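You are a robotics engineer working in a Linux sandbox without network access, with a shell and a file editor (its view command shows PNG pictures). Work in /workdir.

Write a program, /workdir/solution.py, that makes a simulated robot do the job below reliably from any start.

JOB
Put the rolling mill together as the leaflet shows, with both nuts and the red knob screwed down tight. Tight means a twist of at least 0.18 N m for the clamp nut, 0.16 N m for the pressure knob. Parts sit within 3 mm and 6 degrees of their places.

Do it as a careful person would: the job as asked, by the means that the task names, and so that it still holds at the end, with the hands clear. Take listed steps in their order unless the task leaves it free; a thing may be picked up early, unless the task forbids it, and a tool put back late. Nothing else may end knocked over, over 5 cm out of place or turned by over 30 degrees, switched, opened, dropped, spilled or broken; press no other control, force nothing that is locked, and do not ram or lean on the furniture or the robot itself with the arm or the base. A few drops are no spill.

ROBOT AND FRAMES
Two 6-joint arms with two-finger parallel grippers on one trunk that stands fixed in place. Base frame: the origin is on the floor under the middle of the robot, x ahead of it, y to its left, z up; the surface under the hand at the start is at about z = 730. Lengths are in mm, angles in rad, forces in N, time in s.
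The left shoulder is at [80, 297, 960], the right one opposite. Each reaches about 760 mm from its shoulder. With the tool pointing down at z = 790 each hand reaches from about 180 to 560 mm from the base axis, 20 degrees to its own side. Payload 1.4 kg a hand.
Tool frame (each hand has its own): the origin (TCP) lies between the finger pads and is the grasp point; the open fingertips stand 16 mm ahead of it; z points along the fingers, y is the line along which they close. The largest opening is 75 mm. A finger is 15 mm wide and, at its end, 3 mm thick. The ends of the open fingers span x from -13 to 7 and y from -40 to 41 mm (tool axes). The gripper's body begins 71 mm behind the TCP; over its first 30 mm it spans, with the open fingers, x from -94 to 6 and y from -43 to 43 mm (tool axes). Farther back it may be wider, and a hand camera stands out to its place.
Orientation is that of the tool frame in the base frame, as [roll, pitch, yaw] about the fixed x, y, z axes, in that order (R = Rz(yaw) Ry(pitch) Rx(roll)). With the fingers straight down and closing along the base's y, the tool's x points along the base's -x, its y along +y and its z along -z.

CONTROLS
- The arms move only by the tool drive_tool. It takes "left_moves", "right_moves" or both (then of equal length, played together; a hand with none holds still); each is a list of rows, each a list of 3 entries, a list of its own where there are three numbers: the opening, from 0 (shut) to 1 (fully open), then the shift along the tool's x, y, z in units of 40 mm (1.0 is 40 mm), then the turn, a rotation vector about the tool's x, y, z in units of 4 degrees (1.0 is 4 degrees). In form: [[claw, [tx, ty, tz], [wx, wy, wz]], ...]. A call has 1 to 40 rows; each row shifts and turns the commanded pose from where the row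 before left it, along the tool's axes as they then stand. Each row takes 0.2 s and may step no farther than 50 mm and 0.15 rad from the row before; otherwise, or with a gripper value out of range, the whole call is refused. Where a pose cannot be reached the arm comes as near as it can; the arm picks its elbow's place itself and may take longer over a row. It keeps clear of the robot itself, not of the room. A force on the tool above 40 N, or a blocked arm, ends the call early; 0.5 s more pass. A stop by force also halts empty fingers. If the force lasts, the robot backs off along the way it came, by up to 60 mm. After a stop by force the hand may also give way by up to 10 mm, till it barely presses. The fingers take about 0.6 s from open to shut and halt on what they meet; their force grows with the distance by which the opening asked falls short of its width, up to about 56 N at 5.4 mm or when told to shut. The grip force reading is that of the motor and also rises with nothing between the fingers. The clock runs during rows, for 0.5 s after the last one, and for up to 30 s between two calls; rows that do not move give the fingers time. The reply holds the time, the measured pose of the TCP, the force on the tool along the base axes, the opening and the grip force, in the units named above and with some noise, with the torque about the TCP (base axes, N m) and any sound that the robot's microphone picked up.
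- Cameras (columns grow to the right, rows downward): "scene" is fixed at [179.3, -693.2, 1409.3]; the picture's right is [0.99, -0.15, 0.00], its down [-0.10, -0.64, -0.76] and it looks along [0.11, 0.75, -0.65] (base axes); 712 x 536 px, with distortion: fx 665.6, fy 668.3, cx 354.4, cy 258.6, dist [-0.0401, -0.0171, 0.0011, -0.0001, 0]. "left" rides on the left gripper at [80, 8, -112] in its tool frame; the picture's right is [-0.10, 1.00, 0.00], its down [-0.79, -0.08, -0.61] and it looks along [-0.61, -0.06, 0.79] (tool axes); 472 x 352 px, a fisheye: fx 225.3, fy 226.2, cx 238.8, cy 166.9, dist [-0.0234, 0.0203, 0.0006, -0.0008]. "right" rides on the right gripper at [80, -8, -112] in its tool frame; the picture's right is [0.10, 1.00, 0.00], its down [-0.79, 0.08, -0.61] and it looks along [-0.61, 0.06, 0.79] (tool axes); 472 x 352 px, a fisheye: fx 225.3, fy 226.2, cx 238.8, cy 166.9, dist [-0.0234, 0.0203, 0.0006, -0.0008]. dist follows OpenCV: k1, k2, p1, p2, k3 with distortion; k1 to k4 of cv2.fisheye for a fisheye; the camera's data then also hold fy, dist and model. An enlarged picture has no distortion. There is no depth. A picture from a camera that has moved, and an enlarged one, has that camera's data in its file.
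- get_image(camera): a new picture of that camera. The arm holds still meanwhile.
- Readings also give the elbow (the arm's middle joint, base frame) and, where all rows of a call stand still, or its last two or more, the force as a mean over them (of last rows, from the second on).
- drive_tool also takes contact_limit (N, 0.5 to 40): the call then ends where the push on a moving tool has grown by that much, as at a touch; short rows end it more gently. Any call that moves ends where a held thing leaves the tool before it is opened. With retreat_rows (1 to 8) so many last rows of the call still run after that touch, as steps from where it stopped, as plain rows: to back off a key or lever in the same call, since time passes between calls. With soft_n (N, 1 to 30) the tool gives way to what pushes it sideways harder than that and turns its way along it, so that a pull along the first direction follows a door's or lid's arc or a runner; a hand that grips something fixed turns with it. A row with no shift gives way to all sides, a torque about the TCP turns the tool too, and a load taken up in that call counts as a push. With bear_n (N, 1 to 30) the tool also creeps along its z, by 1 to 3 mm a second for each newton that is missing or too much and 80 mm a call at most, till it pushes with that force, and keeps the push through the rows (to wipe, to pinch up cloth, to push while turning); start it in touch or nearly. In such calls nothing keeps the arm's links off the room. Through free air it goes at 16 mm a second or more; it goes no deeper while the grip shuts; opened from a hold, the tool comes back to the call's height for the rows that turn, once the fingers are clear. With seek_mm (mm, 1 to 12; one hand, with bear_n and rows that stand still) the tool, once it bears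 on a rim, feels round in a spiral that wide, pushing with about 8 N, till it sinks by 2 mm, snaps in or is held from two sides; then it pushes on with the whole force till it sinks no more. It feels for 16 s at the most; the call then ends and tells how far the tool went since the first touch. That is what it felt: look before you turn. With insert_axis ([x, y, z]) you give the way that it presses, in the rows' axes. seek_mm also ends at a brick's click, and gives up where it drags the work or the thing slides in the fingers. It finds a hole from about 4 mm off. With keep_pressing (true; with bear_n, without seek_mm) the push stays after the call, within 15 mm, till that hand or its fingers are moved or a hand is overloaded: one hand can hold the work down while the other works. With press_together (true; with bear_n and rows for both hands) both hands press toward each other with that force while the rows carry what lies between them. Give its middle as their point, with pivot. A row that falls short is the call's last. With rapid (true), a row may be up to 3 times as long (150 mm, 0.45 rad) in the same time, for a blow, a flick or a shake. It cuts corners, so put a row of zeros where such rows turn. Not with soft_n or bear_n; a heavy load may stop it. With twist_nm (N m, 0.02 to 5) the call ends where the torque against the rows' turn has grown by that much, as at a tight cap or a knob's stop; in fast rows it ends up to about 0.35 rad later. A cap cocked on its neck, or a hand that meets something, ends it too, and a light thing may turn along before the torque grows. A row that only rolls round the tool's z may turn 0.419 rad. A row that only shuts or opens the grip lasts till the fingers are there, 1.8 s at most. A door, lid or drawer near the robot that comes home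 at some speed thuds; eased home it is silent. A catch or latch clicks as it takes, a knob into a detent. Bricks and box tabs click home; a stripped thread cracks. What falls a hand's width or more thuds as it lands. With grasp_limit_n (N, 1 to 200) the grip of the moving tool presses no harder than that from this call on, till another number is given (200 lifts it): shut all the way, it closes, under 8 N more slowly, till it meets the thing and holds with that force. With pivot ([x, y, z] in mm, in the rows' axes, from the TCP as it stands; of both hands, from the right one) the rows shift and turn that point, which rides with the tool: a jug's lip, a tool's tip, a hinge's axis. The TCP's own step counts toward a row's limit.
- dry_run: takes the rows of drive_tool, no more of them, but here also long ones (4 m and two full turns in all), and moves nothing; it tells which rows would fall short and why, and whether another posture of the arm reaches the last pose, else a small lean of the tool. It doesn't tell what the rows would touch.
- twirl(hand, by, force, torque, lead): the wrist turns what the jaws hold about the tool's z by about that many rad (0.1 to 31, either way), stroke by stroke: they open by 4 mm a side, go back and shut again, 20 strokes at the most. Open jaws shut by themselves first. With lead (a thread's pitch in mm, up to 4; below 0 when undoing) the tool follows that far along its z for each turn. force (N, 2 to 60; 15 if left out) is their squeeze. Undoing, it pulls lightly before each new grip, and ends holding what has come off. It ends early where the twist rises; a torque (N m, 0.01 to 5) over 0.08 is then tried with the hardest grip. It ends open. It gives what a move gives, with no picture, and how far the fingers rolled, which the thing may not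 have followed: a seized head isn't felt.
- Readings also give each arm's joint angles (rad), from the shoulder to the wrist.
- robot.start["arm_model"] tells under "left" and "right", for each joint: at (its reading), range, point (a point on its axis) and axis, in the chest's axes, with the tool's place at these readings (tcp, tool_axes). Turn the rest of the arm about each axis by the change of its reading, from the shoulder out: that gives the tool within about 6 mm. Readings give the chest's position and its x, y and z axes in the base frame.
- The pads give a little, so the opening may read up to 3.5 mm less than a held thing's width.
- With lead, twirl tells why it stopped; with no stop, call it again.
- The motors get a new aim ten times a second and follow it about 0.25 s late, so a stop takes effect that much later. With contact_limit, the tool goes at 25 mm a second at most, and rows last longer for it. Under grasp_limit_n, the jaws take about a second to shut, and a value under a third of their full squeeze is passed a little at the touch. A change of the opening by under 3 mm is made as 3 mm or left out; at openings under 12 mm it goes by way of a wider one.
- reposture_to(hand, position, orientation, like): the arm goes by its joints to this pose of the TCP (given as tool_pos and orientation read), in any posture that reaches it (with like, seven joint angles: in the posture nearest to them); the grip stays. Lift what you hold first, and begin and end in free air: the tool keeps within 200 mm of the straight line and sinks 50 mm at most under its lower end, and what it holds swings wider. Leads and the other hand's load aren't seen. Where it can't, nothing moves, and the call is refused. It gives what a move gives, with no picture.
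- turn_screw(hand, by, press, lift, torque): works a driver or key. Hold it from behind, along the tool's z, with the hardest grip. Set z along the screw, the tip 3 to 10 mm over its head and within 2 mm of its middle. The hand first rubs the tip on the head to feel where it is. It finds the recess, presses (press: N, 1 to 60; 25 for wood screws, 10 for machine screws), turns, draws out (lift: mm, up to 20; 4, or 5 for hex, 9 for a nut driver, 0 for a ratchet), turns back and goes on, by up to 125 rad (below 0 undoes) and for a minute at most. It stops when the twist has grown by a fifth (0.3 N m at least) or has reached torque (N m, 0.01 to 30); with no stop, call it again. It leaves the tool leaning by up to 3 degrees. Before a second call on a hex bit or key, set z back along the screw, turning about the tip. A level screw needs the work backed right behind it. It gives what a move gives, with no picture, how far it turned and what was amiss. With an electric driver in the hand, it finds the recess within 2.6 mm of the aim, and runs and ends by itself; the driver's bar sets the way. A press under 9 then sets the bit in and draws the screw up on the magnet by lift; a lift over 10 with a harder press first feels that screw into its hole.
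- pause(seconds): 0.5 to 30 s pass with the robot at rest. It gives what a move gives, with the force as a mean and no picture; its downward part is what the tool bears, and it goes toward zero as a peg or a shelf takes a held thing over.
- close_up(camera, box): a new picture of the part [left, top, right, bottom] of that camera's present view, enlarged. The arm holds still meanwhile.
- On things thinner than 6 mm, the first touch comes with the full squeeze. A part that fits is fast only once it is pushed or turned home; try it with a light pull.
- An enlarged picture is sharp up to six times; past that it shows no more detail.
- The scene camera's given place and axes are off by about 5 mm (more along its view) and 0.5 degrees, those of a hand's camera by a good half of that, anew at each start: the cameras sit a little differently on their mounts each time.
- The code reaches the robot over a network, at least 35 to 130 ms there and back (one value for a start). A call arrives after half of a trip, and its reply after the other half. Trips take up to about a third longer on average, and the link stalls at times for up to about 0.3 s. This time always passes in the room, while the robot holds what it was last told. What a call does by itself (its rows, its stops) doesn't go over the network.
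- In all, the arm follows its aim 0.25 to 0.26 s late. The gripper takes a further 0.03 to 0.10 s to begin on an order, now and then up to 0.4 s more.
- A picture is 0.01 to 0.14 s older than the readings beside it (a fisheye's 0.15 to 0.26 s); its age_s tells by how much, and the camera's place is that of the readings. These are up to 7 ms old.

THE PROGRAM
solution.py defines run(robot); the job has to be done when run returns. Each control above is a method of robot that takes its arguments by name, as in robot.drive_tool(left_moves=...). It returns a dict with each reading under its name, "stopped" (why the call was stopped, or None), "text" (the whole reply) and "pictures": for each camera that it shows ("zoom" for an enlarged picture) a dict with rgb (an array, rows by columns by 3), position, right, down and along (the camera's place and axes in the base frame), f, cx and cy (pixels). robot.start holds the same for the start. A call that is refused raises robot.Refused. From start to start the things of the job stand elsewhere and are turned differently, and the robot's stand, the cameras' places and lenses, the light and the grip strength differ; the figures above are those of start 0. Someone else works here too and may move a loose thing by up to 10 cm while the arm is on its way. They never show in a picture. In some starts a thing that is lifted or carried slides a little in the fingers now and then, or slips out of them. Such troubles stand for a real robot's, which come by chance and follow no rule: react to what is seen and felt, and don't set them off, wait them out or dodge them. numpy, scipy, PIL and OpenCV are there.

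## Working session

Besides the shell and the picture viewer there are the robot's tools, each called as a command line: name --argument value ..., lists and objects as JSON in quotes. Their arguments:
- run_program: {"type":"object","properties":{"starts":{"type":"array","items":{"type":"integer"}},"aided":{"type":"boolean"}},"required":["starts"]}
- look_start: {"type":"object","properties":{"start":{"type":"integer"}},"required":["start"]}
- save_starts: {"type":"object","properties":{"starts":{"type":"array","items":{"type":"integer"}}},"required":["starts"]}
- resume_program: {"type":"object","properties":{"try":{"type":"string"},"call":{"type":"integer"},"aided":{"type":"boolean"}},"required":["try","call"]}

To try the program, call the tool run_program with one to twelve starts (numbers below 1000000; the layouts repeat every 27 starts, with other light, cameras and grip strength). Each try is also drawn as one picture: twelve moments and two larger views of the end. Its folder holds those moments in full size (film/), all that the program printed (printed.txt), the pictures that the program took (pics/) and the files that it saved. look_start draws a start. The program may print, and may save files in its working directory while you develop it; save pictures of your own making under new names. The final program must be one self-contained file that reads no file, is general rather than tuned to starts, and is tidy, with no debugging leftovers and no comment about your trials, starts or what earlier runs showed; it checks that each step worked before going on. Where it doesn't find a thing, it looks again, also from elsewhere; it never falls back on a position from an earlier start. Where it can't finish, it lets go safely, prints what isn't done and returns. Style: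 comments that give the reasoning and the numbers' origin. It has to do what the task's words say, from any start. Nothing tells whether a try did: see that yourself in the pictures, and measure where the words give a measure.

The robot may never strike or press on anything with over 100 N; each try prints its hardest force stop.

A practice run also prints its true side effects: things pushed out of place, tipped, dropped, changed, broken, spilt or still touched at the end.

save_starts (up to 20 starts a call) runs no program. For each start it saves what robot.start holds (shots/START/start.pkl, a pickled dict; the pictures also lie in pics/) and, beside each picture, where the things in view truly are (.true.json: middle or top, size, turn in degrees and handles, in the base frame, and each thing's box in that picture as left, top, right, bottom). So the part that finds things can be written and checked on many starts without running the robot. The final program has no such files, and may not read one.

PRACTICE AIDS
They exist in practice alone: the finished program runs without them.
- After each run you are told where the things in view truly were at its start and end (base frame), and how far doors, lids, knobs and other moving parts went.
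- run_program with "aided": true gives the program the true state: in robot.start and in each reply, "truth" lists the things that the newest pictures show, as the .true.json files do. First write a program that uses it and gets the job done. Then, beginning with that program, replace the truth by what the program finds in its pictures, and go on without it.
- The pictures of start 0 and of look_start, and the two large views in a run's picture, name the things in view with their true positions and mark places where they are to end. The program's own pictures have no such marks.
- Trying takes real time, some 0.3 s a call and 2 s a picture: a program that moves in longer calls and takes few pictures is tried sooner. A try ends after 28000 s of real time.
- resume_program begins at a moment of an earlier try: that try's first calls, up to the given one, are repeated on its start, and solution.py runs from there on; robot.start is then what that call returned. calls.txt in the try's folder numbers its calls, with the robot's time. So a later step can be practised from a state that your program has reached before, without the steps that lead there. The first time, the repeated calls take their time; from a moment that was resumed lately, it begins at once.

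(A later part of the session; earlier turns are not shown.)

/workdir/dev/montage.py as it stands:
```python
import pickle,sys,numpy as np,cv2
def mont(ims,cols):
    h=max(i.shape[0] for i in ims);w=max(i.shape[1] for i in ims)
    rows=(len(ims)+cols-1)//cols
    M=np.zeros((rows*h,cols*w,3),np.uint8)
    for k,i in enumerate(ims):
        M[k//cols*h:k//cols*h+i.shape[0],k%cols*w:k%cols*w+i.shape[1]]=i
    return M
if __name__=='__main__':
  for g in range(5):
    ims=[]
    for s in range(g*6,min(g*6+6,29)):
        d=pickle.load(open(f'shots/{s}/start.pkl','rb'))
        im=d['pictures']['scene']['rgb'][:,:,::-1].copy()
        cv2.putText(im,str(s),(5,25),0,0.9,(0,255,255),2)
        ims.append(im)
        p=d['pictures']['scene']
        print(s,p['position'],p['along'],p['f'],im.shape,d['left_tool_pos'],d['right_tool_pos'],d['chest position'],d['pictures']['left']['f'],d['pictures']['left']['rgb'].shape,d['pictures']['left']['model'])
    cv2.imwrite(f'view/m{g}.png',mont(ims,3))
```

```bash
cd /workdir && cat src/a_geom.py src/b_view.py
```

```text
import itertools
import math

import cv2
import numpy as np
from scipy.spatial import ConvexHull, cKDTree

# ----------------------------------------------------------------------------------------------
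# Rigid motions.  A pose is a 4x4 matrix in mm; rot_x, rot_y and rot_z take degrees.
# ----------------------------------------------------------------------------------------------

X, Y, Z = np.eye(3)
norm = np.linalg.norm


def unit(v):
    return np.asarray(v, float) / norm(v)


def rot(vector):
    """Rotation matrix of a rotation vector (rad)."""
    return cv2.Rodrigues(np.asarray(vector, float))[0]


def rotvec(R):
    """Rotation vector of a rotation matrix; exact also for very small turns."""
    w = np.array([R[2, 1] - R[1, 2], R[0, 2] - R[2, 0], R[1, 0] - R[0, 1]]) / 2
    s, c = norm(w), (R[0, 0] + R[1, 1] + R[2, 2] - 1) / 2
    if c < -0.99:
        return cv2.Rodrigues(np.ascontiguousarray(R[:3, :3]))[0].ravel()
    return w * (math.atan2(s, c) / s) if s > 1e-12 else w


def rot_x(deg):
    return rot(X * math.radians(deg))


def rot_y(deg):
    return rot(Y * math.radians(deg))


def rot_z(deg):
    return rot(Z * math.radians(deg))


def swing(a, b):
    """The least rotation that takes direction a to direction b."""
    a, b = unit(a), unit(b)
    w = np.cross(a, b)
    if norm(w) < 1e-9:
        return np.eye(3) if a @ b > 0 else rot(math.pi * unit(np.cross(a, [0.36, 0.48, 0.8])))
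    return rot(unit(w) * math.atan2(norm(w), a @ b))


def pose(R=None, p=None):
    T = np.eye(4)
    if R is not None:
        T[:3, :3] = R
    if p is not None:
        T[:3, 3] = p
    return T


def inv(T):
    return pose(T[:3, :3].T, -T[:3, :3].T @ T[:3, 3])


def apply(T, points):
    return np.asarray(points) @ T[:3, :3].T + T[:3, 3]


def shifted(T, by):
    return pose(T[:3, :3], T[:3, 3] + by)


def turned(T, R, about):
    return pose(R @ T[:3, :3], about + R @ (T[:3, 3] - about))


def gap(A, B):
    """Distance (mm) and angle (degrees) between two poses."""
    return norm(A[:3, 3] - B[:3, 3]), math.degrees(norm(rotvec(A[:3, :3].T @ B[:3, :3])))


def between(A, B, s):
    return pose(A[:3, :3] @ rot(s * rotvec(A[:3, :3].T @ B[:3, :3])), A[:3, 3] + s * (B[:3, 3] - A[:3, 3]))


# ----------------------------------------------------------------------------------------------
# Shapes: unions of convex pieces, with the edges that a camera can see on them.
# ----------------------------------------------------------------------------------------------

def box(x0, x1, y0, y1, z0, z1):
    return np.array(list(itertools.product((x0, x1), (y0, y1), (z0, z1))), float)


def lathe(profile, axis=2, at=(0, 0, 0), sides=24):
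    """Convex body of revolution about y or z from (radius, place along the axis) pairs."""
    a = np.arange(sides) * 2 * np.pi / sides
    rings = np.vstack([np.c_[r * np.cos(a), r * np.sin(a), np.full(sides, h)] for r, h in profile])
    return (rings[:, [0, 2, 1]] if axis == 1 else rings) + at


def prism(outline, y0, y1):
    """Convex outline in the x-z plane, drawn out along y."""
    return np.array([(x, y, z) for x, z in outline for y in (y0, y1)], float)


def walls(x0, x1, y0, y1, z0, z1, thick):
    return [box(x0, x0 + thick, y0, y1, z0, z1), box(x1 - thick, x1, y0, y1, z0, z1),
            box(x0 + thick, x1 - thick, y0, y0 + thick, z0, z1), box(x0 + thick, x1 - thick, y1 - thick, y1, z0, z1)]


def circle(radius, centre, normal):
    """A line drawn on a face (the rim of a hole): its points and the face's normal."""
    return lathe([(radius, 0)]) @ swing(Z, normal).T + centre, np.asarray(normal, float)


class Shape:
    def __init__(self, pieces, lines=(), step=1.5):
        self.pieces, planes, edges = [], [], []
        for points in pieces:
            hull = ConvexHull(points)
            eq = hull.equations
            self.pieces.append(points[hull.vertices])
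            planes.append(eq[np.unique(np.round(eq, 5) + 0.0, axis=0, return_index=True)[1]])
            for i, (corners, others) in enumerate(zip(hull.simplices, hull.neighbors)):
                for k, j in enumerate(others):
                    if i < j and eq[i, :3] @ eq[j, :3] < 0.9999:
                        edges.append((points[corners[k - 1]], points[corners[k - 2]], eq[i, :3], eq[j, :3]))
        self.first = np.cumsum([0] + [len(p) for p in planes[:-1]])
        self.planes = np.vstack(planes).astype(np.float32)
        self.corners = np.vstack(self.pieces)
        self.hull = self.corners[ConvexHull(self.corners).vertices]
        self.low, self.high = self.corners.min(0), self.corners.max(0)
        self.middle = (self.low + self.high) / 2
        self.radius = norm(self.hull - self.middle, axis=1).max()
        edges += [(a, b, n, n) for loop, n in lines for a, b in zip(loop, np.roll(loop, 1, 0))]
        self._sample_edges(edges, step)

    def _sample_edges(self, edges, step):
        rows = []
        for a, b, n1, n2 in edges:
            length = norm(b - a)
            n = max(1, round(length / step))
            rows += [np.r_[a + (b - a) * (i + 0.5) / n, (b - a) / length, n1, n2, length / n] for i in range(n)]
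        rows = np.array(rows)
        point, along, n1, n2 = rows[:, :3], rows[:, 3:6], rows[:, 6:9], rows[:, 9:12]
        # Where pieces join, an edge may be buried or lie in a flat face: see how much of a small
        # ring round it is inside the body.  Half means flat, all means buried.
        a = (np.arange(24) + 0.5) * np.pi / 12
        side = np.cross(along, n1)
        filled = np.mean([self.distance(point + 0.1 * (np.cos(t) * n1 + np.sin(t) * side)) < 1e-3 for t in a], 0)
        bend = (n1 * n2).sum(1)
        drawn, rounded = bend > 0.9999, (bend > 0.93) & (bend <= 0.9999)
        keep = np.where(drawn | rounded, filled < 0.55, (abs(filled - 0.5) > 0.05) & (filled < 0.9))
        keep &= ~rounded | (self.distance(point + 0.1 * (n1 + n2)) > 0.05)
        self.point, self.along, self.n1, self.n2 = point[keep], along[keep], n1[keep], n2[keep]
        self.length, self.rounded = rows[keep, 12], rounded[keep]

    def distance(self, points):
        """Signed distance to the body; a little too small off its edges and corners."""
        d = self.planes[:, :3] @ np.asarray(points, np.float32).T + self.planes[:, 3:]
        return np.maximum.reduceat(d, self.first).min(0)

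    def hides(self, eye, points, slack=0.03):
        """Which of the points the body hides from the eye (both in the body's frame)."""
        ray = points - eye
        t = np.clip(ray @ (self.middle - eye) / (ray * ray).sum(1), 0, 1)
        near = np.flatnonzero(norm(eye + ray * t[:, None] - self.middle, axis=1) < self.radius)
        hidden = np.zeros(len(points), bool)
        if len(near):
            height = (self.planes[:, :3] @ eye + self.planes[:, 3] + slack).astype(np.float32)[:, None]
            rate = self.planes[:, :3] @ ray[near].T.astype(np.float32) + np.float32(1e-9)
            with np.errstate(divide='ignore', invalid='ignore'):
                t = -height / rate
            enter = np.maximum.reduceat(np.where(rate < 0, t, 0), self.first)
            leave = np.minimum.reduceat(np.where(rate > 0, t, 1), self.first)
            hidden[near] = (enter < np.minimum(leave, 1)).any(0)
        return hidden

    def seen_edges(self, eye, limit=400):
        """Edge samples that the eye sees, and whether each lies on an outline."""
        sight = eye - self.point
        f1, f2 = (self.n1 * sight).sum(1) > 0, (self.n2 * sight).sum(1) > 0
        index = np.flatnonzero(np.where(self.rounded, f1 != f2, f1 | f2))
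        if len(index) > 2 * limit:
            index = index[np.linspace(0, len(index) - 1, 2 * limit).astype(int)]
        index = index[~self.hides(eye, self.point[index])]
        return index, f1[index] != f2[index]


# ----------------------------------------------------------------------------------------------
# Pictures, and fitting a shape's edges to them.
# ----------------------------------------------------------------------------------------------

def camera_pose(picture):
    u, _, vt = np.linalg.svd(np.array([picture['right'], picture['down'], picture['along']]).T)
    return pose(u @ vt, picture['position'])


class View:
    """An enlarged (so undistorted) picture, where it was taken from, and what blocks its sight."""

    def __init__(self, picture, T=None):
        self.rgb = picture['rgb']
        self.T = camera_pose(picture) if T is None else T
        self.f, self.centre = picture['f'], np.array([picture['cx'], picture['cy']])
        self.size = np.array(self.rgb.shape[1::-1])
        self.blockers = []
        self._slopes = None

    @property
    def slopes(self):
        """Gradients of the three colours, on a log scale so that dark and bright parts count alike."""
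        if self._slopes is None:
            smooth = np.log(cv2.GaussianBlur(self.rgb.astype(np.float32), (0, 0), 0.9) + 30)
            self._slopes = [cv2.Sobel(smooth, cv2.CV_32F, *d, scale=0.125) for d in ((1, 0), (0, 1))]
        return self._slopes

    def project(self, points):
        x = (points - self.T[:3, 3]) @ self.T[:3, :3]
        return self.f * x[..., :2] / np.maximum(x[..., 2:], 1e-3) + self.centre

    def ray(self, pixel):
        d = (np.asarray(pixel, float) - self.centre) / self.f
        return np.concatenate([d, np.ones(d.shape[:-1] + (1,))], -1) @ self.T[:3, :3].T

    def on_level(self, pixel, z):
        d = self.ray(pixel)
        return self.T[:3, 3] + d * (z - self.T[2, 3]) / d[..., 2:]

    def scale(self, point):
        """Pixels per mm at a point."""
        return self.f / max((point - self.T[:3, 3]) @ self.T[:3, 2], 1.0)

    def shows(self, points, border=3, blockers=None):
        pixel = self.project(points)
        ok = ((pixel > border) & (pixel < self.size - 1 - border)).all(1)
        for shape, T in self.blockers if blockers is None else blockers:
            back = inv(T)
            if ok.any():
                ok[ok] = ~shape.hides(apply(back, self.T[:3, 3]), apply(back, points[ok]))
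        return ok

    def edges(self, shape, T, limit=400):
        """The shape's edge samples in sight: index, outline flag, pixel, unit normal, length in pixels."""
        index, outline = shape.seen_edges(apply(inv(T), self.T[:3, 3]), limit)
        points = apply(T, shape.point[index])
        pixel = self.project(points)
        way = self.project(points + 0.1 * shape.along[index] @ T[:3, :3].T) - pixel
        stretch = norm(way, axis=1) + 1e-9
        ok = self.shows(points) & (stretch > 0.02 * self.scale(T[:3, 3]))
        normal = np.c_[-way[:, 1], way[:, 0]] / stretch[:, None]
        return index[ok], outline[ok], pixel[ok], normal[ok], (10 * stretch * shape.length[index])[ok]

    def profile(self, pixel, normal, offsets):
        """Strength of edges that run square to each normal, at the given offsets along it."""
        at = (pixel[:, None] + normal[:, None] * offsets[None, :, None]).astype(np.float32)
        gx, gy = (cv2.remap(g, at[..., 0], at[..., 1], cv2.INTER_LINEAR) for g in self.slopes)
        nx, ny = normal[:, 0, None, None], normal[:, 1, None, None]
        across, along = ((gx * nx + gy * ny) ** 2).mean(2), ((gy * nx - gx * ny) ** 2).mean(2)
        return np.sqrt(np.maximum(across - 3 * along, 0))

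    def peaks(self, pixel, normal, reach, count=4):
        """Offsets and weights of the strongest edges within reach of each sample."""
        step = 0.7 if reach < 8 else 1.0
        offsets = np.arange(-math.ceil(reach / step) - 1, math.ceil(reach / step) + 2) * step
        g = self.profile(pixel, normal, offsets)
        left, mid, right = g[:, :-2], g[:, 1:-1], g[:, 2:]
        height = np.where((mid > left) & (mid >= right), mid, 0)
        place = offsets[1:-1] + step * np.clip(0.5 * (left - right) / np.minimum(left - 2 * mid + right, -1e-9), -1, 1)
        best = np.argsort(-height, axis=1)[:, :count]
        return np.take_along_axis(place, best, 1), edge_weight(np.take_along_axis(height, best, 1))


def edge_weight(slope):
    """0 for grain (slopes under about 0.005 a pixel), 1 for a clear edge."""
    return slope ** 2 / (slope ** 2 + 0.012 ** 2)


def stiffness(mm, degrees, axes=np.eye(3)):
    """Inverse covariance of a pose (shift, then turn) that is known this well along these axes."""
    both = np.kron(np.eye(2), axes)
    return both @ np.diag(1 / np.r_[np.ones(3) * mm, np.ones(3) * np.radians(degrees)] ** 2) @ both.T


def offset(T, reference):
    return np.r_[T[:3, 3] - reference[:3, 3], rotvec(T[:3, :3] @ reference[:3, :3].T)]


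def nudged(T, step):
    return pose(rot(step[3:]) @ T[:3, :3], T[:3, 3] + step[:3])


def edge_terms(view, local, T, pixel, normal):
    """How far the samples lie along their normals from where they were, and that offset's Jacobian."""
    arm = local @ T[:3, :3].T
    x = (arm + T[:3, 3] - view.T[:3, 3]) @ view.T[:3, :3]
    flat = x[:, :2] / x[:, 2:]
    moved = ((view.f * flat + view.centre - pixel) * normal).sum(1)
    pull = (view.f / x[:, 2:] * np.c_[normal, -(normal * flat).sum(1)]) @ view.T[:3, :3].T
    return moved, np.c_[pull, np.cross(arm, pull)]


def fit(shape, T, views, prior, reaches=(2.0, 1.0, 0.5), expected=None, limit=400):
    """Pose at which the shape's edges lie on the pictures' edges, and its inverse covariance.

    Each round looks for edges within a reach (mm) of the projected ones and solves with weights that
    fade with distance.  The prior ties the pose to the expected one where the pictures say little."""
    expected = T if expected is None else expected
    information = prior
    for reach in reaches:
        found = []
        for view in views:
            index, _, pixel, normal, length = view.edges(shape, T, limit)
            if len(index) > 4:
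                pixels = max(2.5, reach * view.scale(T[:3, 3]))
                # Neighbouring samples share their errors, so about 12 pixels of edge count as one measure.
                found.append((view, shape.point[index], pixel, normal, np.minimum(length / 12, 1), pixels,
                              *view.peaks(pixel, normal, pixels)))
        for width in (0.7, 0.5, 0.35, 0.25):
            information, pull = prior.copy(), -prior @ offset(T, expected)
            for view, local, pixel, normal, share, pixels, place, weight in found:
                moved, J = edge_terms(view, local, T, pixel, normal)
                miss = place - moved[:, None]
                sigma = max(0.8, width * pixels)
                like = weight * np.exp(-0.5 * (miss / sigma) ** 2)
                pick = like.argmax(1)[:, None]
                w = share * np.take_along_axis(like, pick, 1)[:, 0] / sigma ** 2
                information = information + (J.T * w) @ J
                pull += (J.T * w) @ np.take_along_axis(miss, pick, 1)[:, 0]
            T = nudged(T, np.linalg.solve(information, pull))
    return T, information


def edge_match(shape, T, view, slack=0.25):
    """Share of the shape's edge length in sight that has an edge within slack (mm), and that length in mm."""
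    index, outline, pixel, normal, length = view.edges(shape, T)
    if len(index) < 5:
        return 0.0, 0.0
    scale = view.scale(T[:3, 3])
    sigma = max(0.9, slack * scale)
    place, weight = view.peaks(pixel, normal, 2 * sigma)
    like = (weight * np.exp(-0.5 * (place / sigma) ** 2)).max(1)
    return np.average(like, weights=length * np.where(outline, 1, 0.6)), length.sum() / scale


def slide_into_place(shape, T, view, reach, rolls=(0,), count=1):
    """The best poses that differ from T by a turn of the camera: up to reach mm across the picture."""
    scale = view.scale(T[:3, 3])
    cell = max(1.5, reach * scale / 25)
    n = math.ceil(reach * scale / cell)
    maps = direction_maps(view, cell)
    eye, results = view.T[:3, 3], []
    for roll in rolls:
        rolled = turned(T, rot(unit(T[:3, 3] - eye) * math.radians(roll)), eye)
        _, outline, pixel, normal, length = view.edges(shape, rolled, 250)
        if len(pixel) > 4:
            score = sweep(maps, pixel / cell, normal, length * np.where(outline, 1, 0.6), n)
            tops = np.argwhere(score == cv2.dilate(score, np.ones((3, 3))))
            results += [(score[i, j], rolled, np.array([j - n, i - n]) * cell) for i, j in tops]
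    results.sort(key=lambda r: -r[0])
    middle = view.project(T[:3, 3])
    return [turned(R, swing(view.ray(middle), view.ray(middle + d)), eye) for _, R, d in results[:count]]


DIRECTIONS = 12


def direction_maps(view, cell):
    """For each of 12 edge directions, how surely such an edge is near; one value per cell of pixels."""
    gx, gy = view.slopes
    xx, yy, xy = (cv2.blur((a * b).mean(2), (3, 3)) for a, b in ((gx, gx), (gy, gy), (gx, gy)))
    strength = np.sqrt(np.hypot(xx - yy, 2 * xy))
    angle = np.arctan2(2 * xy, xx - yy) / 2
    # Thin the edges to their crests, or a strong one would count as several pixels wide.
    u, v = np.meshgrid(np.arange(view.size[0], dtype=np.float32), np.arange(view.size[1], dtype=np.float32))
    c, s = np.cos(angle), np.sin(angle)
    crest = np.maximum(*(cv2.remap(strength, u + k * c, v + k * s, cv2.INTER_LINEAR) for k in (-1, 1))) <= strength
    weight = edge_weight(strength) * crest
    shrink = np.array([[1 / cell, 0, 0], [0, 1 / cell, 0]])
    size = tuple(int(n / cell) + 1 for n in view.size)
    spread = np.ones((2 * round(cell / 2) + 1,) * 2)
    maps = []
    for k in range(DIRECTIONS):
        fits = weight * np.maximum(np.cos(2 * (angle - k * np.pi / DIRECTIONS)), 0) ** 4
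        small = cv2.warpAffine(cv2.dilate(fits.astype(np.float32), spread), shrink, size)
        maps.append(np.maximum(small, 0.6 * cv2.dilate(small, np.ones((3, 3)))))
    return np.array(maps)


def sweep(maps, cells, normal, weight, n):
    """Mean of the direction maps under a set of edge samples, for all shifts of up to n cells."""
    k = np.round(np.arctan2(normal[:, 1], normal[:, 0]) * DIRECTIONS / np.pi).astype(int) % DIRECTIONS
    u, v = np.round(cells).astype(int).T
    padded = np.pad(maps, ((0, 0), (n + 1, n + 1), (n + 1, n + 1)))
    windows = np.lib.stride_tricks.sliding_window_view(padded, (2 * n + 1, 2 * n + 1), (1, 2))
    return np.tensordot((weight / weight.sum()).astype(np.float32), windows[k, v + 1, u + 1], 1)
```

```bash
cd /workdir && cat src/c_parts.py dev/base.py dev/lib.py dev/fing.py
```

```text
# ----------------------------------------------------------------------------------------------
# The kit, measured from close-up pictures.  Each part is drawn as it sits in the finished mill:
# x toward the back, y along the rollers toward the hand wheel, z up.
# ----------------------------------------------------------------------------------------------

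BOTH = (-1, 1)


def frame_shape():
    """Origin on the mat, midway between the four posts."""
    pieces = [box(-69.7, 49.3, -91.5, 59.5, 0, 12)]
    for sy in BOTH:
        pieces.append(box(-13.5, 13.5, sy * 35.1, sy * 52.9, 12, 40))
        post = np.vstack([box(13.5, 28.9, 35.1, 52.9, 12, 119.3), box(15.3, 27.1, 36.9, 51.1, 12, 122)])
        pieces += [post * [sx, sy, 1] for sx in BOTH]
        pieces.append(lathe([(2.95, 122), (2.95, 146.7), (2, 147.8)], at=(-sy * 21.25, sy * 44, 0), sides=18))
    pieces += walls(-60.3, -37.7, -11.3, 11.3, 12, 28.2, 3.9) + walls(-30.7, 30.7, -90.8, -53.3, 12, 20.2, 2.9)
    label = np.array([[-61.9, -74.9, 12], [-47.8, -74.9, 12], [-47.8, -34.8, 12], [-61.9, -34.8, 12]])
    return Shape(pieces, [(label, Z)], step=2.5)


def block_shape(height):
    """H-shaped from above, with a U groove whose centre is 6.8 mm under the top."""
    top = height / 2
    groove = [(6.25 * math.sin(a), top - 6.8 - 6.25 * math.cos(a)) for a in np.radians(np.arange(0, 91, 18))]
    groove += [(6.25, top - 2), (8.2, top)]
    pieces = [box(-13, 13, -12.05, 12.05, -top, groove[0][1])]
    for s in BOTH:
        pieces += [prism([(s * a[0], a[1]), (s * b[0], b[1]), (s * 13, a[1]), (s * 13, b[1])], -12.05, 12.05)
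                   for a, b in zip(groove, groove[1:])]
        pieces += [box(s * 13, s * 17.9, sy * 9.45, sy * 12.05, -top, top) for sy in BOTH]
    return Shape(pieces, step=1.2)


def roller_shape(long_ends):
    pieces = [lathe([(16.6, -30.3), (17, -29.9), (17, 29.9), (16.6, 30.3)], 1)]
    pieces += [lathe([(6, s * 30.3), (6, s * 57.2)], 1, sides=18) for s in BOTH]
    pieces += [lathe([(5, s * 57.2), (5, s * 77.9), (3.5, s * 79.7)], 1, sides=18) for s in long_ends]
    return Shape(pieces, step=2)


def yoke_shape():
    pieces = [box(-12.9, 12.9, -54, 54, -1.3, 13)]
    for s in BOTH:
        pieces += [box(-17.9, 17.9, s * 54, s * 56.6, -13, 13), box(-12.9, 12.9, s * 35.6, s * 54, -13, -1.3)]
    return Shape(pieces, step=2)


def gear_shape():
    tooth = prism([(14.6, -1.55), (14.6, 1.55), (18.6, -0.78), (18.6, 0.78)], -7.05, 7.05)
    pieces = [lathe([(15.1, -7.05), (15.1, 7.05)], 1, sides=22)] + [tooth @ rot_y(k * 360 / 22).T for k in range(22)]
    return Shape(pieces, [circle(6.25, s * 7.05 * Y, s * Y) for s in BOTH], step=2.4)


def guard_shape():
    pieces = [box(-25.9, 25.9, -14, 14, 48, 50.7), box(-25.9, 25.9, -14, -11.6, -50.7, 48)]
    return Shape(pieces + [box(s * 25.9, s * 23.5, -11.6, 14, -50.7, 48) for s in BOTH], step=2.5)


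def wheel_shape():
    pieces = [lathe([(34.1, -5.1), (35.4, -3), (35.4, 3), (34.1, 5.1)], 1, sides=36)]
    pieces += [lathe([(11, s * 5.1), (11, s * 9.9)], 1) for s in BOTH]
    return Shape(pieces, [circle(5.35, s * 9.9 * Y, s * Y) for s in BOTH], step=2)


def rest_shape():
    peg = np.vstack([box(-5.9, 5.9, -5.9, 5.9, -30.5, 21.9), box(-4.9, 4.9, -4.9, 4.9, -32, 21.9)])
    lips = [box(-16.9, 16.9, s * 27.9, s * 25.5, 26.3, 32.2) for s in BOTH]
    return Shape([peg, box(-16.9, 16.9, -27.9, 27.9, 21.9, 26.3)] + lips, step=2)


def bridge_shape():
    holes = [circle(6.3, 5 * Z, Z)] + [circle(4.3, (-s * 21.25, s * 44, 5), Z) for s in BOTH]
    return Shape([box(-29, 29, -53, 53, -5, 5)], holes, step=2)


def nut_shape():
    pieces = [lathe([(11, -3.4), (11.95, -2.45), (11.95, 6.55), (11, 7.5)]), lathe([(7.4, -7.5), (7.4, -3.4)])]
    return Shape(pieces, [circle(3.65, s * 7.5 * Z, s * Z) for s in BOTH], step=1.2)


def knob_shape():
    return Shape([lathe([(15.8, 11.6), (17.8, 13.6), (17.8, 24.6), (15.2, 26.3)], sides=8),
                  lathe([(6, -10.3), (6, 11.6)], sides=18), lathe([(8.9, -14.4), (8.9, -10.3)], sides=18),
                  lathe([(3.7, -26.5), (4.9, -25.3), (4.9, -14.4)], sides=18)])
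import numpy as np, cv2, pickle, json
from scipy.spatial.transform import Rotation as Rot
def rv(v): return Rot.from_rotvec(np.asarray(v,float)).as_matrix()
def rlog(R): return Rot.from_matrix(R).as_rotvec()
def pose(R=None,p=None):
    T=np.eye(4)
    if R is not None:T[:3,:3]=R
    if p is not None:T[:3,3]=p
    return T
def inv(T): return pose(T[:3,:3].T,-T[:3,:3].T@T[:3,3])
def tool(r,h): return pose(Rot.from_euler('xyz',r[h+'_orientation']).as_matrix(),r[h+'_tool_pos'])
def campose(p): return pose(np.array([p['right'],p['down'],p['along']]).T,p['position'])
DOWN=np.diag([-1.,1,-1])
def Rx(a): return rv([np.radians(a),0,0])
def Ry(a): return rv([0,np.radians(a),0])
def Rz(a): return rv([0,0,np.radians(a)])
def fk(model,q,chest=(0,0,960)):
    T=np.eye(4)
    for a,p,ax,qq in zip(model['at'],model['point'],model['axis'],q):
        ax=np.array(ax,float)
        if np.linalg.norm(ax)<.5: continue
        R=rv(ax/np.linalg.norm(ax)*(qq-a));p=np.array(p)
        T=T@pose(R,p-R@p)
    return pose(p=chest)@T@pose(np.array(model['tool_axes']).T,model['tcp'])
def rows_to(A,B,claw,step=40,turn=0.13):
    d=inv(A)@B; w=rlog(d[:3,:3])
    n=int(max(1,np.ceil(np.linalg.norm(d[:3,3])/step),np.ceil(np.linalg.norm(w)/turn)))
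    rows=[];P=A
    for k in range(1,n+1):
        Q=A@pose(rv(w*k/n),d[:3,3]*k/n); e=inv(P)@Q
        rows.append([claw,(e[:3,3]/40).tolist(),(np.degrees(rlog(e[:3,:3]))/4).tolist()]);P=Q
    return rows
LIM=np.array([[-2.5,2.5],[-1.536,2.059],[0.035,3.054],[-1.536,1.536],[-1.536,1.536],[-2.059,2.059]])
def ik(T,h):
    by=300 if h=='left' else -300
    W=T[:3,3]-T[:3,:3]@[44,0,166.3]
    yaw=np.arctan2(W[1]-by,W[0]-60);r=np.hypot(W[1]-by,W[0]-60)-20
    M=rv([0,0,-yaw])@T[:3,:3]@DOWN
    b=-np.arcsin(np.clip(M[1,2],-1,1));a=np.arctan2(M[0,2],M[2,2]);c=np.arctan2(M[1,0],M[1,1])
    x=r+74.1*np.sin(a);z=W[2]-960+74.1*np.cos(a)
    L1,L2=264.,np.hypot(245,60);d=np.hypot(x,z)
    cs=(d*d-L1*L1-L2*L2)/(2*L1*L2)
    if abs(cs)>1:return None
    e=np.arccos(cs)
    q2=np.arctan2(x,z)-np.arctan2(L2*np.sin(e),L1+L2*cs);q4=e+np.arctan2(60,245)
    q5=a+np.pi-q2-q4
    return np.array([yaw,q2,q4,(q5+np.pi)%(2*np.pi)-np.pi,b,c])
def ok(q,m=0.02): return q is not None and np.all(q>LIM[:,0]+m) and np.all(q<LIM[:,1]-m)
def fkq(q,h):
    by=300 if h=='left' else -300
    T=pose(rv([0,0,q[0]]),[60,by,960])@pose(rv([0,q[1],0]),[20,0,0])@pose(rv([0,q[2]-np.pi/2,0]),[0,0,264])@pose(rv([0,q[3]-np.pi/2,0]),[245,0,60])
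    T=T@pose(rv([q[4],0,0])@rv([0,0,q[5]])@DOWN,[0,0,-74.1])
    return T@pose(p=[44,0,166.3])
def rows_path(P,path,claw):
    rows=[]
    for Q in path:
        e=inv(P)@Q
        rows.append([claw,(e[:3,3]/40).tolist(),(np.degrees(rlog(e[:3,:3]))/4).tolist()]);P=Q
    return rows
def jpath(A,B,h,step=40,turn=.13):
    qa,qb=ik(A,h),ik(B,h)
    for n in range(1,200):
        P=[fkq(qa+(qb-qa)*k/n,h) for k in range(n+1)]
        if all(np.linalg.norm(a[:3,3]-b[:3,3])<step and np.linalg.norm(rlog(a[:3,:3].T@b[:3,:3]))<turn for a,b in zip(P,P[1:])): return P[1:]
CAM={'left':pose(np.array([[-0.10,1,0],[-.79,-.08,-.61],[-.61,-.06,.79]]).T,[80,8,-112]),'right':pose(np.array([[0.10,1,0],[-.79,.08,-.61],[-.61,.06,.79]]).T,[80,-8,-112])}
def fish(p,X):
    C=campose(p);x=(np.atleast_2d(X)-C[:3,3])@C[:3,:3]
    if p.get('model')=='fisheye':
        r=np.hypot(x[:,0],x[:,1]);t=np.arctan2(r,x[:,2]);k=p['dist'];t2=t*t
        s=t*(1+t2*(k[0]+t2*(k[1]+t2*(k[2]+t2*k[3]))))/np.maximum(r,1e-9)
        return np.c_[p['f']*s*x[:,0]+p['cx'],p['fy']*s*x[:,1]+p['cy']]
    u,v=x[:,0]/x[:,2],x[:,1]/x[:,2]
    if 'dist' in p:
        k1,k2,p1,p2,k3=p['dist'];r2=u*u+v*v;g=1+r2*(k1+r2*(k2+r2*k3))
        u,v=u*g+2*p1*u*v+p2*(r2+2*u*u),v*g+p1*(r2+2*v*v)+2*p2*u*v
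    return np.c_[p['f']*u+p['cx'],p.get('fy',p['f'])*v+p['cy']]
def boxof(p,X,pad=1.1):
    uv=fish(p,X);lo,hi=uv.min(0),uv.max(0);c=(lo+hi)/2;H,W=p['rgb'].shape[:2]
    w=min(W,max((hi-lo)[0],(hi-lo)[1]*W/H,W/6/pad)*pad);h=w*H/W
    c=np.clip(c,[w/2,h/2],[W-w/2,H-h/2])
    return [int(c[0]-w/2),int(c[1]-h/2),int(c[0]+w/2),int(c[1]+h/2)]
def cube(c,s): return np.array(c)+np.array([[i,j,k] for i in(-.5,.5) for j in(-.5,.5) for k in(-.5,.5)])*s
import sys,pickle,time,glob,json
sys.path.insert(0,'/workdir/dev')
import base as B
from montage import mont
for _f in sorted(glob.glob('/workdir/src/*.py')): exec(compile(open(_f).read(),_f,'exec'))
np.set_printoptions(precision=2,suppress=True,linewidth=170)
def draw(view,items,k=1,col=(255,0,255),blockers=False):
    im=cv2.resize(view.rgb[:,:,::-1],None,fx=k,fy=k,interpolation=cv2.INTER_CUBIC)
    keep=view.blockers
    if not blockers: view.blockers=[]
    for it in items:
        px=view.edges(it[0],it[1],3000)[2]
        for (u,v) in (px+.5)*k-.5: cv2.circle(im,(int(u*16),int(v*16)),8,it[2] if len(it)>2 else col,-1,cv2.LINE_AA,4)
    view.blockers=keep
    return im
def label(im,t): cv2.putText(im,str(t),(3,14),0,.5,(0,255,255),1);return im
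def out(ims,cols,name='a'): cv2.imwrite(f'/workdir/view/{name}.png',mont(ims,cols))
from shapefit import *
import base as B
log,fr,cal,F=pickle.load(open('/workdir/runs/008_start23/log.pkl','rb'))
def finger(p):
    x1=6.5
    rows=[(16,x1-p['tx'],p['a0'],p['t0']),(14.5,x1,p['a0']-1.5,p['t0']+.3),(p['z1'],x1,p['a1'],p['t1']),(p['z2'],x1,p['a2'],p['t2']),(p['z3'],x1,p['a3'],p['t3']),(p['z4'],x1,p['a4'],p['t4']),(p['z5'],x1,p['a4'],p['t4'])]
    sec=[np.array([[xa,0,z],[xb,0,z],[xa-p['d']*t,t,z],[xb,t,z]]) for z,xa,xb,t in rows]
    return [np.vstack(sec[:3]),np.vstack(sec[2:4]),np.vstack(sec[3:5]),np.vstack(sec[4:])]
FP=dict(tx=1.2,a0=-3,t0=2.5,z1=-5,a1=-20,t1=6,z2=-30,a2=-42,t2=14,z3=-45,a3=-60,t3=19,z4=-55,a4=-88,t4=21,z5=-64,d=0.01)
def hand(p,w): return Shape([(P+[0,w/2,0])*[1,s,1] for P in finger(p) for s in S],step=1.5)
if __name__=='__main__':
  ims=[]
  for i,key in ((0,'zoom'),(2,'zoom'),(6,'zoom'),(0,'tip'),(3,'tip'),(0,'hand'),(3,'hand')):
    l=log[i];v=View(l[key]);T0=B.tool(l['r'],'right');sh=hand(FP,l['r']['right_width']);T=T0
    if key!='hand':
        q=B.ik(T0,'right')+np.array([-13,-12,0,-34,25,40])*1e-3;T=T0=shifted(B.fkq(q,'right'),[-10,-4,0])
        T=slide_into_place(sh,T0,v,14,rolls=(-2,0,2))[0]
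    T,_=fit(sh,T,[v],stiffness(4,1),(3,2,1),expected=T)
    print(i,key,l['r']['right_width'],edge_match(sh,T,v),offset(T,T0))
    v.rgb=(255*(v.rgb/255.)**.55).astype(np.uint8)
    ims.append(draw(v,sh,T)[:,90:620] if key!='hand' else draw(v,sh,T))
  cv2.imwrite('/workdir/view/a.png',mont(ims,4))
```

```bash
cd /workdir && cat dev/shapefit.py dev/cal.py dev/cal2.py solution.py; ls runs runs/008_start1 start0/pics
```

```text
import sys,pickle,time
exec(open('/workdir/src/a_geom.py').read());exec(open('/workdir/src/b_view.py').read())
sys.path.insert(0,'/workdir/dev')
from montage import mont
np.set_printoptions(precision=2,suppress=True,linewidth=160)
S=(-1,1)
def frame(p):
    P=[np.vstack([box(p['bx0'],p['bx1'],p['by0'],p['by1'],p['bz0'],p['bz']-p['bc']),box(p['bx0']+p['bc'],p['bx1']-p['bc'],p['by0']+p['bc'],p['by1']-p['bc'],p['bz0'],p['bz'])])]
    for sy in S:
        P.append(box(-p['px0'],p['px0'],sy*p['py0'],sy*p['py1'],p['bz'],p['sill']))
        for sx in S:
            P.append(np.vstack([box(p['px0'],p['px1'],p['py0'],p['py1'],p['bz'],p['top']-p['ch']),box(p['px0']+p['cw'],p['px1']-p['cw'],p['py0']+p['cw'],p['py1']-p['cw'],p['bz'],p['top'])])*[sx,sy,1])
        P.append(lathe([(p['sr'],p['top']),(p['sr'],p['st']-1.2),(p['sr']-1,p['st'])],at=(-sy*p['sx'],sy*p['sy'],0)))
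    P+=walls(p['kx']-p['kw'],p['kx']+p['kw'],-p['kw'],p['kw'],p['bz'],p['kz'],p['kt'])
    P+=walls(-p['rx'],p['rx'],p['ry0'],p['ry1'],p['bz'],p['rz'],p['rt'])
    lab=np.array([[p['lx0'],p['ly0'],p['bz']],[p['lx1'],p['ly0'],p['bz']],[p['lx1'],p['ly1'],p['bz']],[p['lx0'],p['ly1'],p['bz']]])
    return Shape(P,[(lab,Z)],step=2.5)
FP=dict(bx0=-70,bx1=48,by0=-91,by1=60,bz0=0,bz=12,bc=1.3,px0=12.5,px1=28.5,py0=34.5,py1=52.5,sill=36,top=118,ch=4,cw=2.5,sr=3,st=144,sx=21.5,sy=44,kx=-49.5,kw=11.5,kz=26,kt=4.5,rx=30.3,ry0=-90,ry1=-52.5,rz=19,rt=3.3,lx0=-62.4,lx1=-48.4,ly0=-74.7,ly1=-34.8)
def draw(view,shape,T,im=None,col=(0,0,255),k=1):
    if im is None: im=cv2.resize(view.rgb[:,:,::-1],None,fx=k,fy=k,interpolation=cv2.INTER_CUBIC)
    _,_,px,n,l=view.edges(shape,T,3000)
    for (u,v) in (px+.5)*k-.5: cv2.circle(im,(int(u*16),int(v*16)),10,col,-1,cv2.LINE_AA,4)
    return im
def shapefit(make,p,obs,rounds=(1.5,1,.6,.4,.3),fixed=(),sig=1.0,prior=None):
    p=dict(p);keys=[k for k in p if k not in fixed];p0=dict(p)
    for reach in rounds:
        sh=make(p);key=lambda s:np.c_[s.point,10*(s.n1+s.n2)]
        D=[]
        for k in keys:
            s2=make({**p,k:p[k]+.05});d,j=cKDTree(key(s2)).query(key(sh))
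            dv=s2.point[j]-sh.point;dv-=sh.along*(dv*sh.along).sum(1)[:,None];dv[(d>1.6)|(norm(dv,axis=1)>.16)]=0;D.append(dv/.05)
        D=np.array(D);n=len(keys);H=np.eye(n)/sig**2;g=np.array([p0[k]-p[k] for k in keys])/sig**2
        for o in obs:
            v=o['v'];pr=stiffness(12,3) if prior is None else prior
            o['T'],_=fit(sh,o['T'],[v],pr,(reach,reach/2),expected=o['T0'],limit=1500);T=o['T']
            idx,_,px,nr,ln=v.edges(sh,T,1500);pix=max(2.5,reach*v.scale(T[:3,3]))
            pl,w=v.peaks(px,nr,pix);s=max(1,.5*pix);like=w*np.exp(-.5*(pl/s)**2);b=like.argmax(1);ar=np.arange(len(b))
            miss=pl[ar,b];w=like[ar,b]*np.minimum(ln/12,1)
            _,J=edge_terms(v,sh.point[idx],T,px,nr)
            Jp=np.einsum('knc,nc->nk',D[:,idx],J[:,:3]@T[:3,:3])
            A=(J.T*w)@J+pr;B=(J.T*w)@Jp;a=(J.T*w)@miss-pr@offset(T,o['T0'])
            H+=(Jp.T*w)@Jp-B.T@np.linalg.solve(A,B);g+=(Jp.T*w)@miss-B.T@np.linalg.solve(A,a)
        d=np.linalg.solve(H,g)
        for k,x in zip(keys,d):p[k]+=x
    sd=np.sqrt(np.diag(np.linalg.inv(H)));sh=make(p)
    print(' '.join(f'{k}={p[k]:.2f}'+(f'(±{s:.2f})' if s>.1 else '') for k,s in zip(keys,sd)))
    for o in obs: o['T'],_=fit(sh,o['T'],[o['v']],stiffness(12,3) if prior is None else prior,(.4,.3),expected=o['T0'],limit=1500)
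    print('match',np.array([edge_match(sh,o['T'],o['v'])[0] for o in obs]))
    return p,sh
LOGS={s:pickle.load(open(f'/workdir/runs/006_start{s}/log.pkl','rb')) for s in (0,15,9,23,18)}
if __name__=='__main__':
    t=time.time();sh=frame(FP);print(time.time()-t,len(sh.point),len(sh.planes))
    obs=[]
    for s,L in LOGS.items():
        T0=pose(p=L[16]['t']['centre']+[3,11,-58])
        for l in L[16:]:
            v=View(l['zoom']);t=time.time()
            T=slide_into_place(sh,T0,v,20)[0];t1=time.time();T,_=fit(sh,T,[v],stiffness(12,2),expected=T0)
            obs.append(dict(v=v,T=T,T0=T0,s=s))
        print(s,offset(T,T0),edge_match(sh,T,v),t1-t,time.time()-t1)
    p,sh=shapefit(frame,FP,obs,fixed=('bz0',))
    for o in obs[::5]: print(o['s'],offset(o['T'],o['T0'])*[1,1,1,57,57,57])
    pickle.dump((p,[(o['s'],o['T'],o['T0']) for o in obs]),open('/workdir/dev/framefit.pkl','wb'))
    cv2.imwrite('/workdir/view/a.png',mont([draw(o['v'],sh,o['T'],k=1.3) for o in (obs[10],obs[15])],2))
from lib import *
FR=frame_shape();res={}
for s in (23,1):
    log,fr,cal,F=pickle.load(open(f'/workdir/runs/008_start{s}/log.pkl','rb'));T0=pose(p=F);R=[]
    for c in cal:
        v=View(c['zoom']);best=None
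        for T in slide_into_place(FR,T0,v,45,rolls=(-4,-2,0,2,4),count=4):
            T,inf=fit(FR,T,[v],stiffness(20,5),(4,3,2,1,.5));m=edge_match(FR,T,v)
            if best is None or m[0]>best[0][0]:best=(m,T,inf)
        m,T,inf=best;C=T0@inv(T)@v.T
        R.append(dict(h=c['h'],C=C,Cr=v.T,M=B.tool(c['r'],c['h']),q0=c['q0'],qc=c['qc'],m=m,sd=np.sqrt(np.diag(np.linalg.inv(inf)))))
        if len(R)%6==0: print(s,c['h'],'%.2f'%m[0],offset(C,v.T)*[1,1,1,57.3,57.3,57.3],R[-1]['sd']*[1,1,1,57.3,57.3,57.3],(inv(R[-1]['M'])@v.T)[:3,3])
    print(np.array([r['m'][0] for r in R]));res[s]=R
pickle.dump(res,open('cal.pkl','wb'))
from lib import *
from scipy.optimize import least_squares
res=pickle.load(open('cal.pkl','rb'))
def links(q,h):
    by=300 if h=='left' else -300
    T=[pose(rot([0,0,q[0]]),[60,by,960])]
    for R,p in ((rot([0,q[1],0]),[20,0,0]),(rot([0,q[2]-np.pi/2,0]),[0,0,264]),(rot([0,q[3]-np.pi/2,0]),[245,0,60]),(rot([q[4],0,0]),[0,0,-74.1]),(rot([0,0,q[5]]),[0,0,0])): T.append(T[-1]@pose(R,p))
    return T
def grav(q,h):
    T=links(q,h);ms=[(1,1.47,[0,0,132]),(2,.98,[122,0,50]),(3,.47,[30,0,-55]),(4,.4,[0,0,-15]),(5,.6,[0,0,-70])];ax=[2,1,1,1,0,2]
    return np.array([sum(np.cross(apply(T[k],c)-T[j][:3,3],[0,0,-9.81e-3*m])@T[j][:3,ax[j]] for k,m,c in ms if k>=j) for j in range(6)])
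for s in res:
  for h in ('left','right'):
    R=[r for r in res[s] if r['h']==h and r['m'][0]>.5]
    CAM=inv(R[0]['M'])@R[0]['Cr'];CAM[:3,3]=np.mean([(inv(r['M'])@r['Cr'])[:3,3] for r in R],0);CAM[:3,:3]=CAM[:3,:3]@rot(np.mean([rotvec(CAM[:3,:3].T@(inv(r['M'])@r['Cr'])[:3,:3]) for r in R],0))
    if s==23: print(h,repr(np.round(CAM[:3],4)),np.degrees(rotvec(CAM[:3,:3])))
    for r in R: r['q']=B.ik(r['Cr']@inv(CAM),h);r['g']=grav(r['q'],h);r['dir']=np.sign(r['qc']-r['q0'])
    for use in ('o','og','ogs','ogsd','ogsdq'):
        def f(x,raw=False):
            e=[]
            for r in R:
                dq=x[:6]+('g' in use)*x[6:12]*r['g']+('s' in use)*x[12:18]*np.tanh(r['g']/.1)+('d' in use)*x[18:24]*r['dir']+('q' in use)*x[33:39]*(r['q']-[0,.5,1.5,1,0,0])
                C=B.fkq(r['q']+dq*1e-3,h)@CAM@pose(rot(x[24:27]*1e-3),x[27:30]);Ct=shifted(r['C'],x[30:33])
                e.append(offset(C,Ct)*[1,1,1,300,300,300])
            if raw:return np.array(e)
            return np.r_[np.ravel(e),x[:24]/50,x[24:27]/6,x[27:30]/3,x[30:33]/[3,3,.5],x[33:]/30]
        x=least_squares(f,np.zeros(39)).x;e=f(x,1)
        print(s,h,use,'rms',e.std(0)*[1,1,1,.19,.19,.19])
        if use in('ogsdq',): print('   o',x[:6],'g',x[6:12],'\n   s',x[12:18],'d',x[18:24],'\n   q',x[33:],'mount',x[24:30],'F',x[30:33])
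import sys;sys.path.insert(0,'/workdir/dev')
from base import *
np.set_printoptions(precision=2,suppress=True,linewidth=150)
def run(robot):
    r=robot.start
    cmd={h:tool(r,h) for h in('left','right')}
    log=[];fr=[];cal=[]
    def go(h,T,claw=1,hold=1):
        q=ik(T,h)
        if not ok(q): return None
        rows=rows_path(cmd[h],jpath(cmd[h],T,h),claw)+[[claw,[0,0,0],[0,0,0]]]*hold
        for i in range(0,len(rows),40): r=robot.drive_tool(**{h+'_moves':rows[i:i+40]})
        cmd[h]=T
        if r['stopped']: print(r['stopped'],T[:3,3])
        return r
    F=np.array([t['centre'] for t in r['truth'] if t['name']=='bridge plate'][0])+[35,247,-13]
    p=r['pictures']['scene']
    home={'left':pose(DOWN,[250,380,1020]),'right':pose(DOWN,[250,-330,1020])}
    go('left',home['left'])
    if p['position'][1]<-800:
      h='right'
      for R,claw in ((DOWN,1),(Rz(-25)@DOWN,0.3),(Rz(65)@DOWN,1),(Rz(65)@DOWN,0.4),(Rz(-115)@DOWN,1),(Rz(-115)@DOWN,0),(Rx(-80)@DOWN,1),(Rx(-80)@DOWN,.4)):
        T=pose(R,[300,-330,900]) if R[2,2]<-.9 else pose(R,[300,-450,1050])
        r=go(h,T,claw,4)
        if not r: print('no');continue
        M=tool(r,h);g=robot.get_image(camera=h)['pictures'][h]
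        log.append(dict(h=h,r=r,hand=robot.close_up(camera=h,box=[140,110,340,310])['pictures']['zoom'],
          zoom=robot.close_up(camera='scene',box=boxof(p,cube(M[:3,3]+M[:3,:3]@[-10,0,-75],150)))['pictures']['zoom'],
          tip=robot.close_up(camera='scene',box=boxof(p,cube(M[:3,3]+M[:3,:3]@[-10,0,-15],70)))['pictures']['zoom']))
    for h in ('right','left'):
      T=pose(DOWN,[330,-200 if h=='right' else 260,930]);go(h,T);q=ik(T,h)
      if p['position'][1]<-800 and h=='right':
        for j in range(6):
          for d in [.006]*7+[-.006]*10:
            q=q.copy();q[j]+=d;r=go(h,fkq(q,h),1,0);fr.append((j,q,ik(tool(r,h),h),r[h+'_force'],r['clock']))
      rng=np.random.default_rng(1);n=0
      while n<30:
        R=Rz(rng.uniform(-150,150))@Ry(rng.uniform(-40,25))@Rx(rng.uniform(-35,35))@DOWN
        c=F+[0,0,50]-R@(Ry(rng.uniform(-30,-5))@Rx(rng.uniform(-20,20))@[0,0,rng.uniform(230,380)]);T=pose(R,c-R@CAM[h][:3,3])
        if T[2,3]<950 or T[0,3]<200 or T[0,3]>F[0]+90 or not ok(ik(T,h),.05) or min(P[2,3] for P in jpath(cmd[h],T,h))<925 or T[1,3]*(1 if h=='left' else -1)<-100: continue
        q0=ik(cmd[h],h);r=go(h,T,1,2);n+=1
        g=dict(robot.start['pictures'][h]);C=tool(r,h)@CAM[h];g.update(position=C[:3,3],right=C[:3,0],down=C[:3,1],along=C[:3,2])
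        cal.append(dict(h=h,r=r,q0=q0,qc=ik(T,h),zoom=robot.close_up(camera=h,box=boxof(g,cube(F+[-10,-15,60],[130,160,130]),1.0))['pictures']['zoom']))
      go(h,home[h])
    pickle.dump((log,fr,cal,F),open('log.pkl','wb'))
runs:
002_start1
004_start9
005_start0
006_start0
006_start15
006_start18
006_start23
006_start9
007_start15
008_start1
008_start23

runs/008_start1:
calls.txt
film
film.png
log.pkl
pics
printed.txt
solution.py

start0/pics:
000_left.json
000_left.png
000_right.json
000_right.png
000_scene.json
000_scene.png
```

View /workdir/start0/pics/000_scene.png

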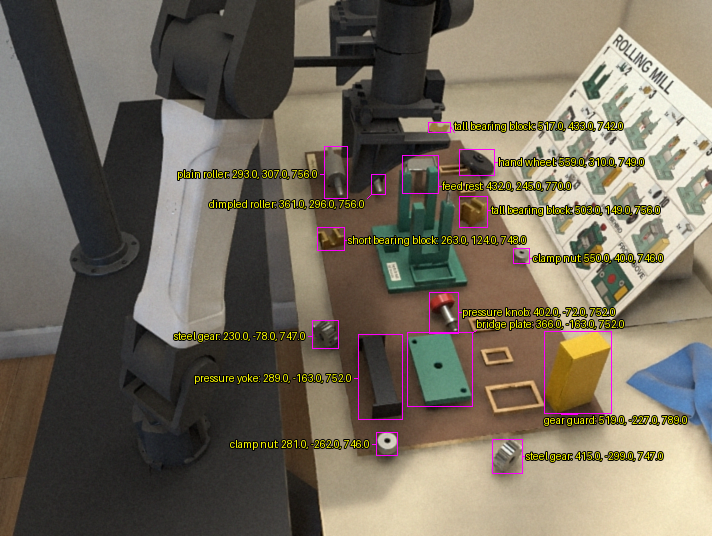

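```bash
cd /workdir/dev && python fing.py && python - <<'E'
import sys;sys.path.insert(0,'/workdir/dev')
import pickle,json,numpy as np
for s in range(27):
    t=json.load(open(f'/workdir/shots/{s}/pics/000_scene.true.json')) if False else None
import glob
print(glob.glob('/workdir/shots/0/*'),glob.glob('/workdir/shots/0/pics/*'))
E
```

```text
0 zoom 74.9 (np.float64(0.3712475747887405), np.float64(934.9638076180514)) [ 1.17  4.89 -2.78  0.01  0.03  0.  ]
2 zoom 74.6 (np.float64(0.36384532316767115), np.float64(748.5614503143765)) [-1.26  0.01  1.59 -0.01 -0.04  0.  ]
6 zoom 74.9 (np.float64(0.41755020442258267), np.float64(733.4724859104977)) [-3.56 -5.41 -1.19 -0.02 -0.   -0.01]
0 tip 74.9 (np.float64(0.39399607232074635), np.float64(625.9069270461058)) [ 3.62  8.65 -3.93  0.03  0.02 -0.02]
3 tip 30.0 (np.float64(0.33700401309350303), np.float64(599.2196142942664)) [-0.4   1.92 -2.05  0.02 -0.01  0.03]
0 hand 74.9 (np.float64(0.2211171819081903), np.float64(740.0658845109891)) [-1.49  0.69  2.04  0.01 -0.    0.03]
3 hand 30.0 (np.float64(0.18128324346480668), np.float64(881.5764718401834)) [-1.84 -0.63  0.99  0.01 -0.   -0.02]
['/workdir/shots/0/start.pkl', '/workdir/shots/0/pics'] ['/workdir/shots/0/pics/000_scene.png', '/workdir/shots/0/pics/000_left.json', '/workdir/shots/0/pics/000_left.png', '/workdir/shots/0/pics/000_scene.json', '/workdir/shots/0/pics/000_scene.true.json', '/workdir/shots/0/pics/000_right.true.json', '/workdir/shots/0/pics/000_right.png', '/workdir/shots/0/pics/000_left.true.json', '/workdir/shots/0/pics/000_right.json']
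```

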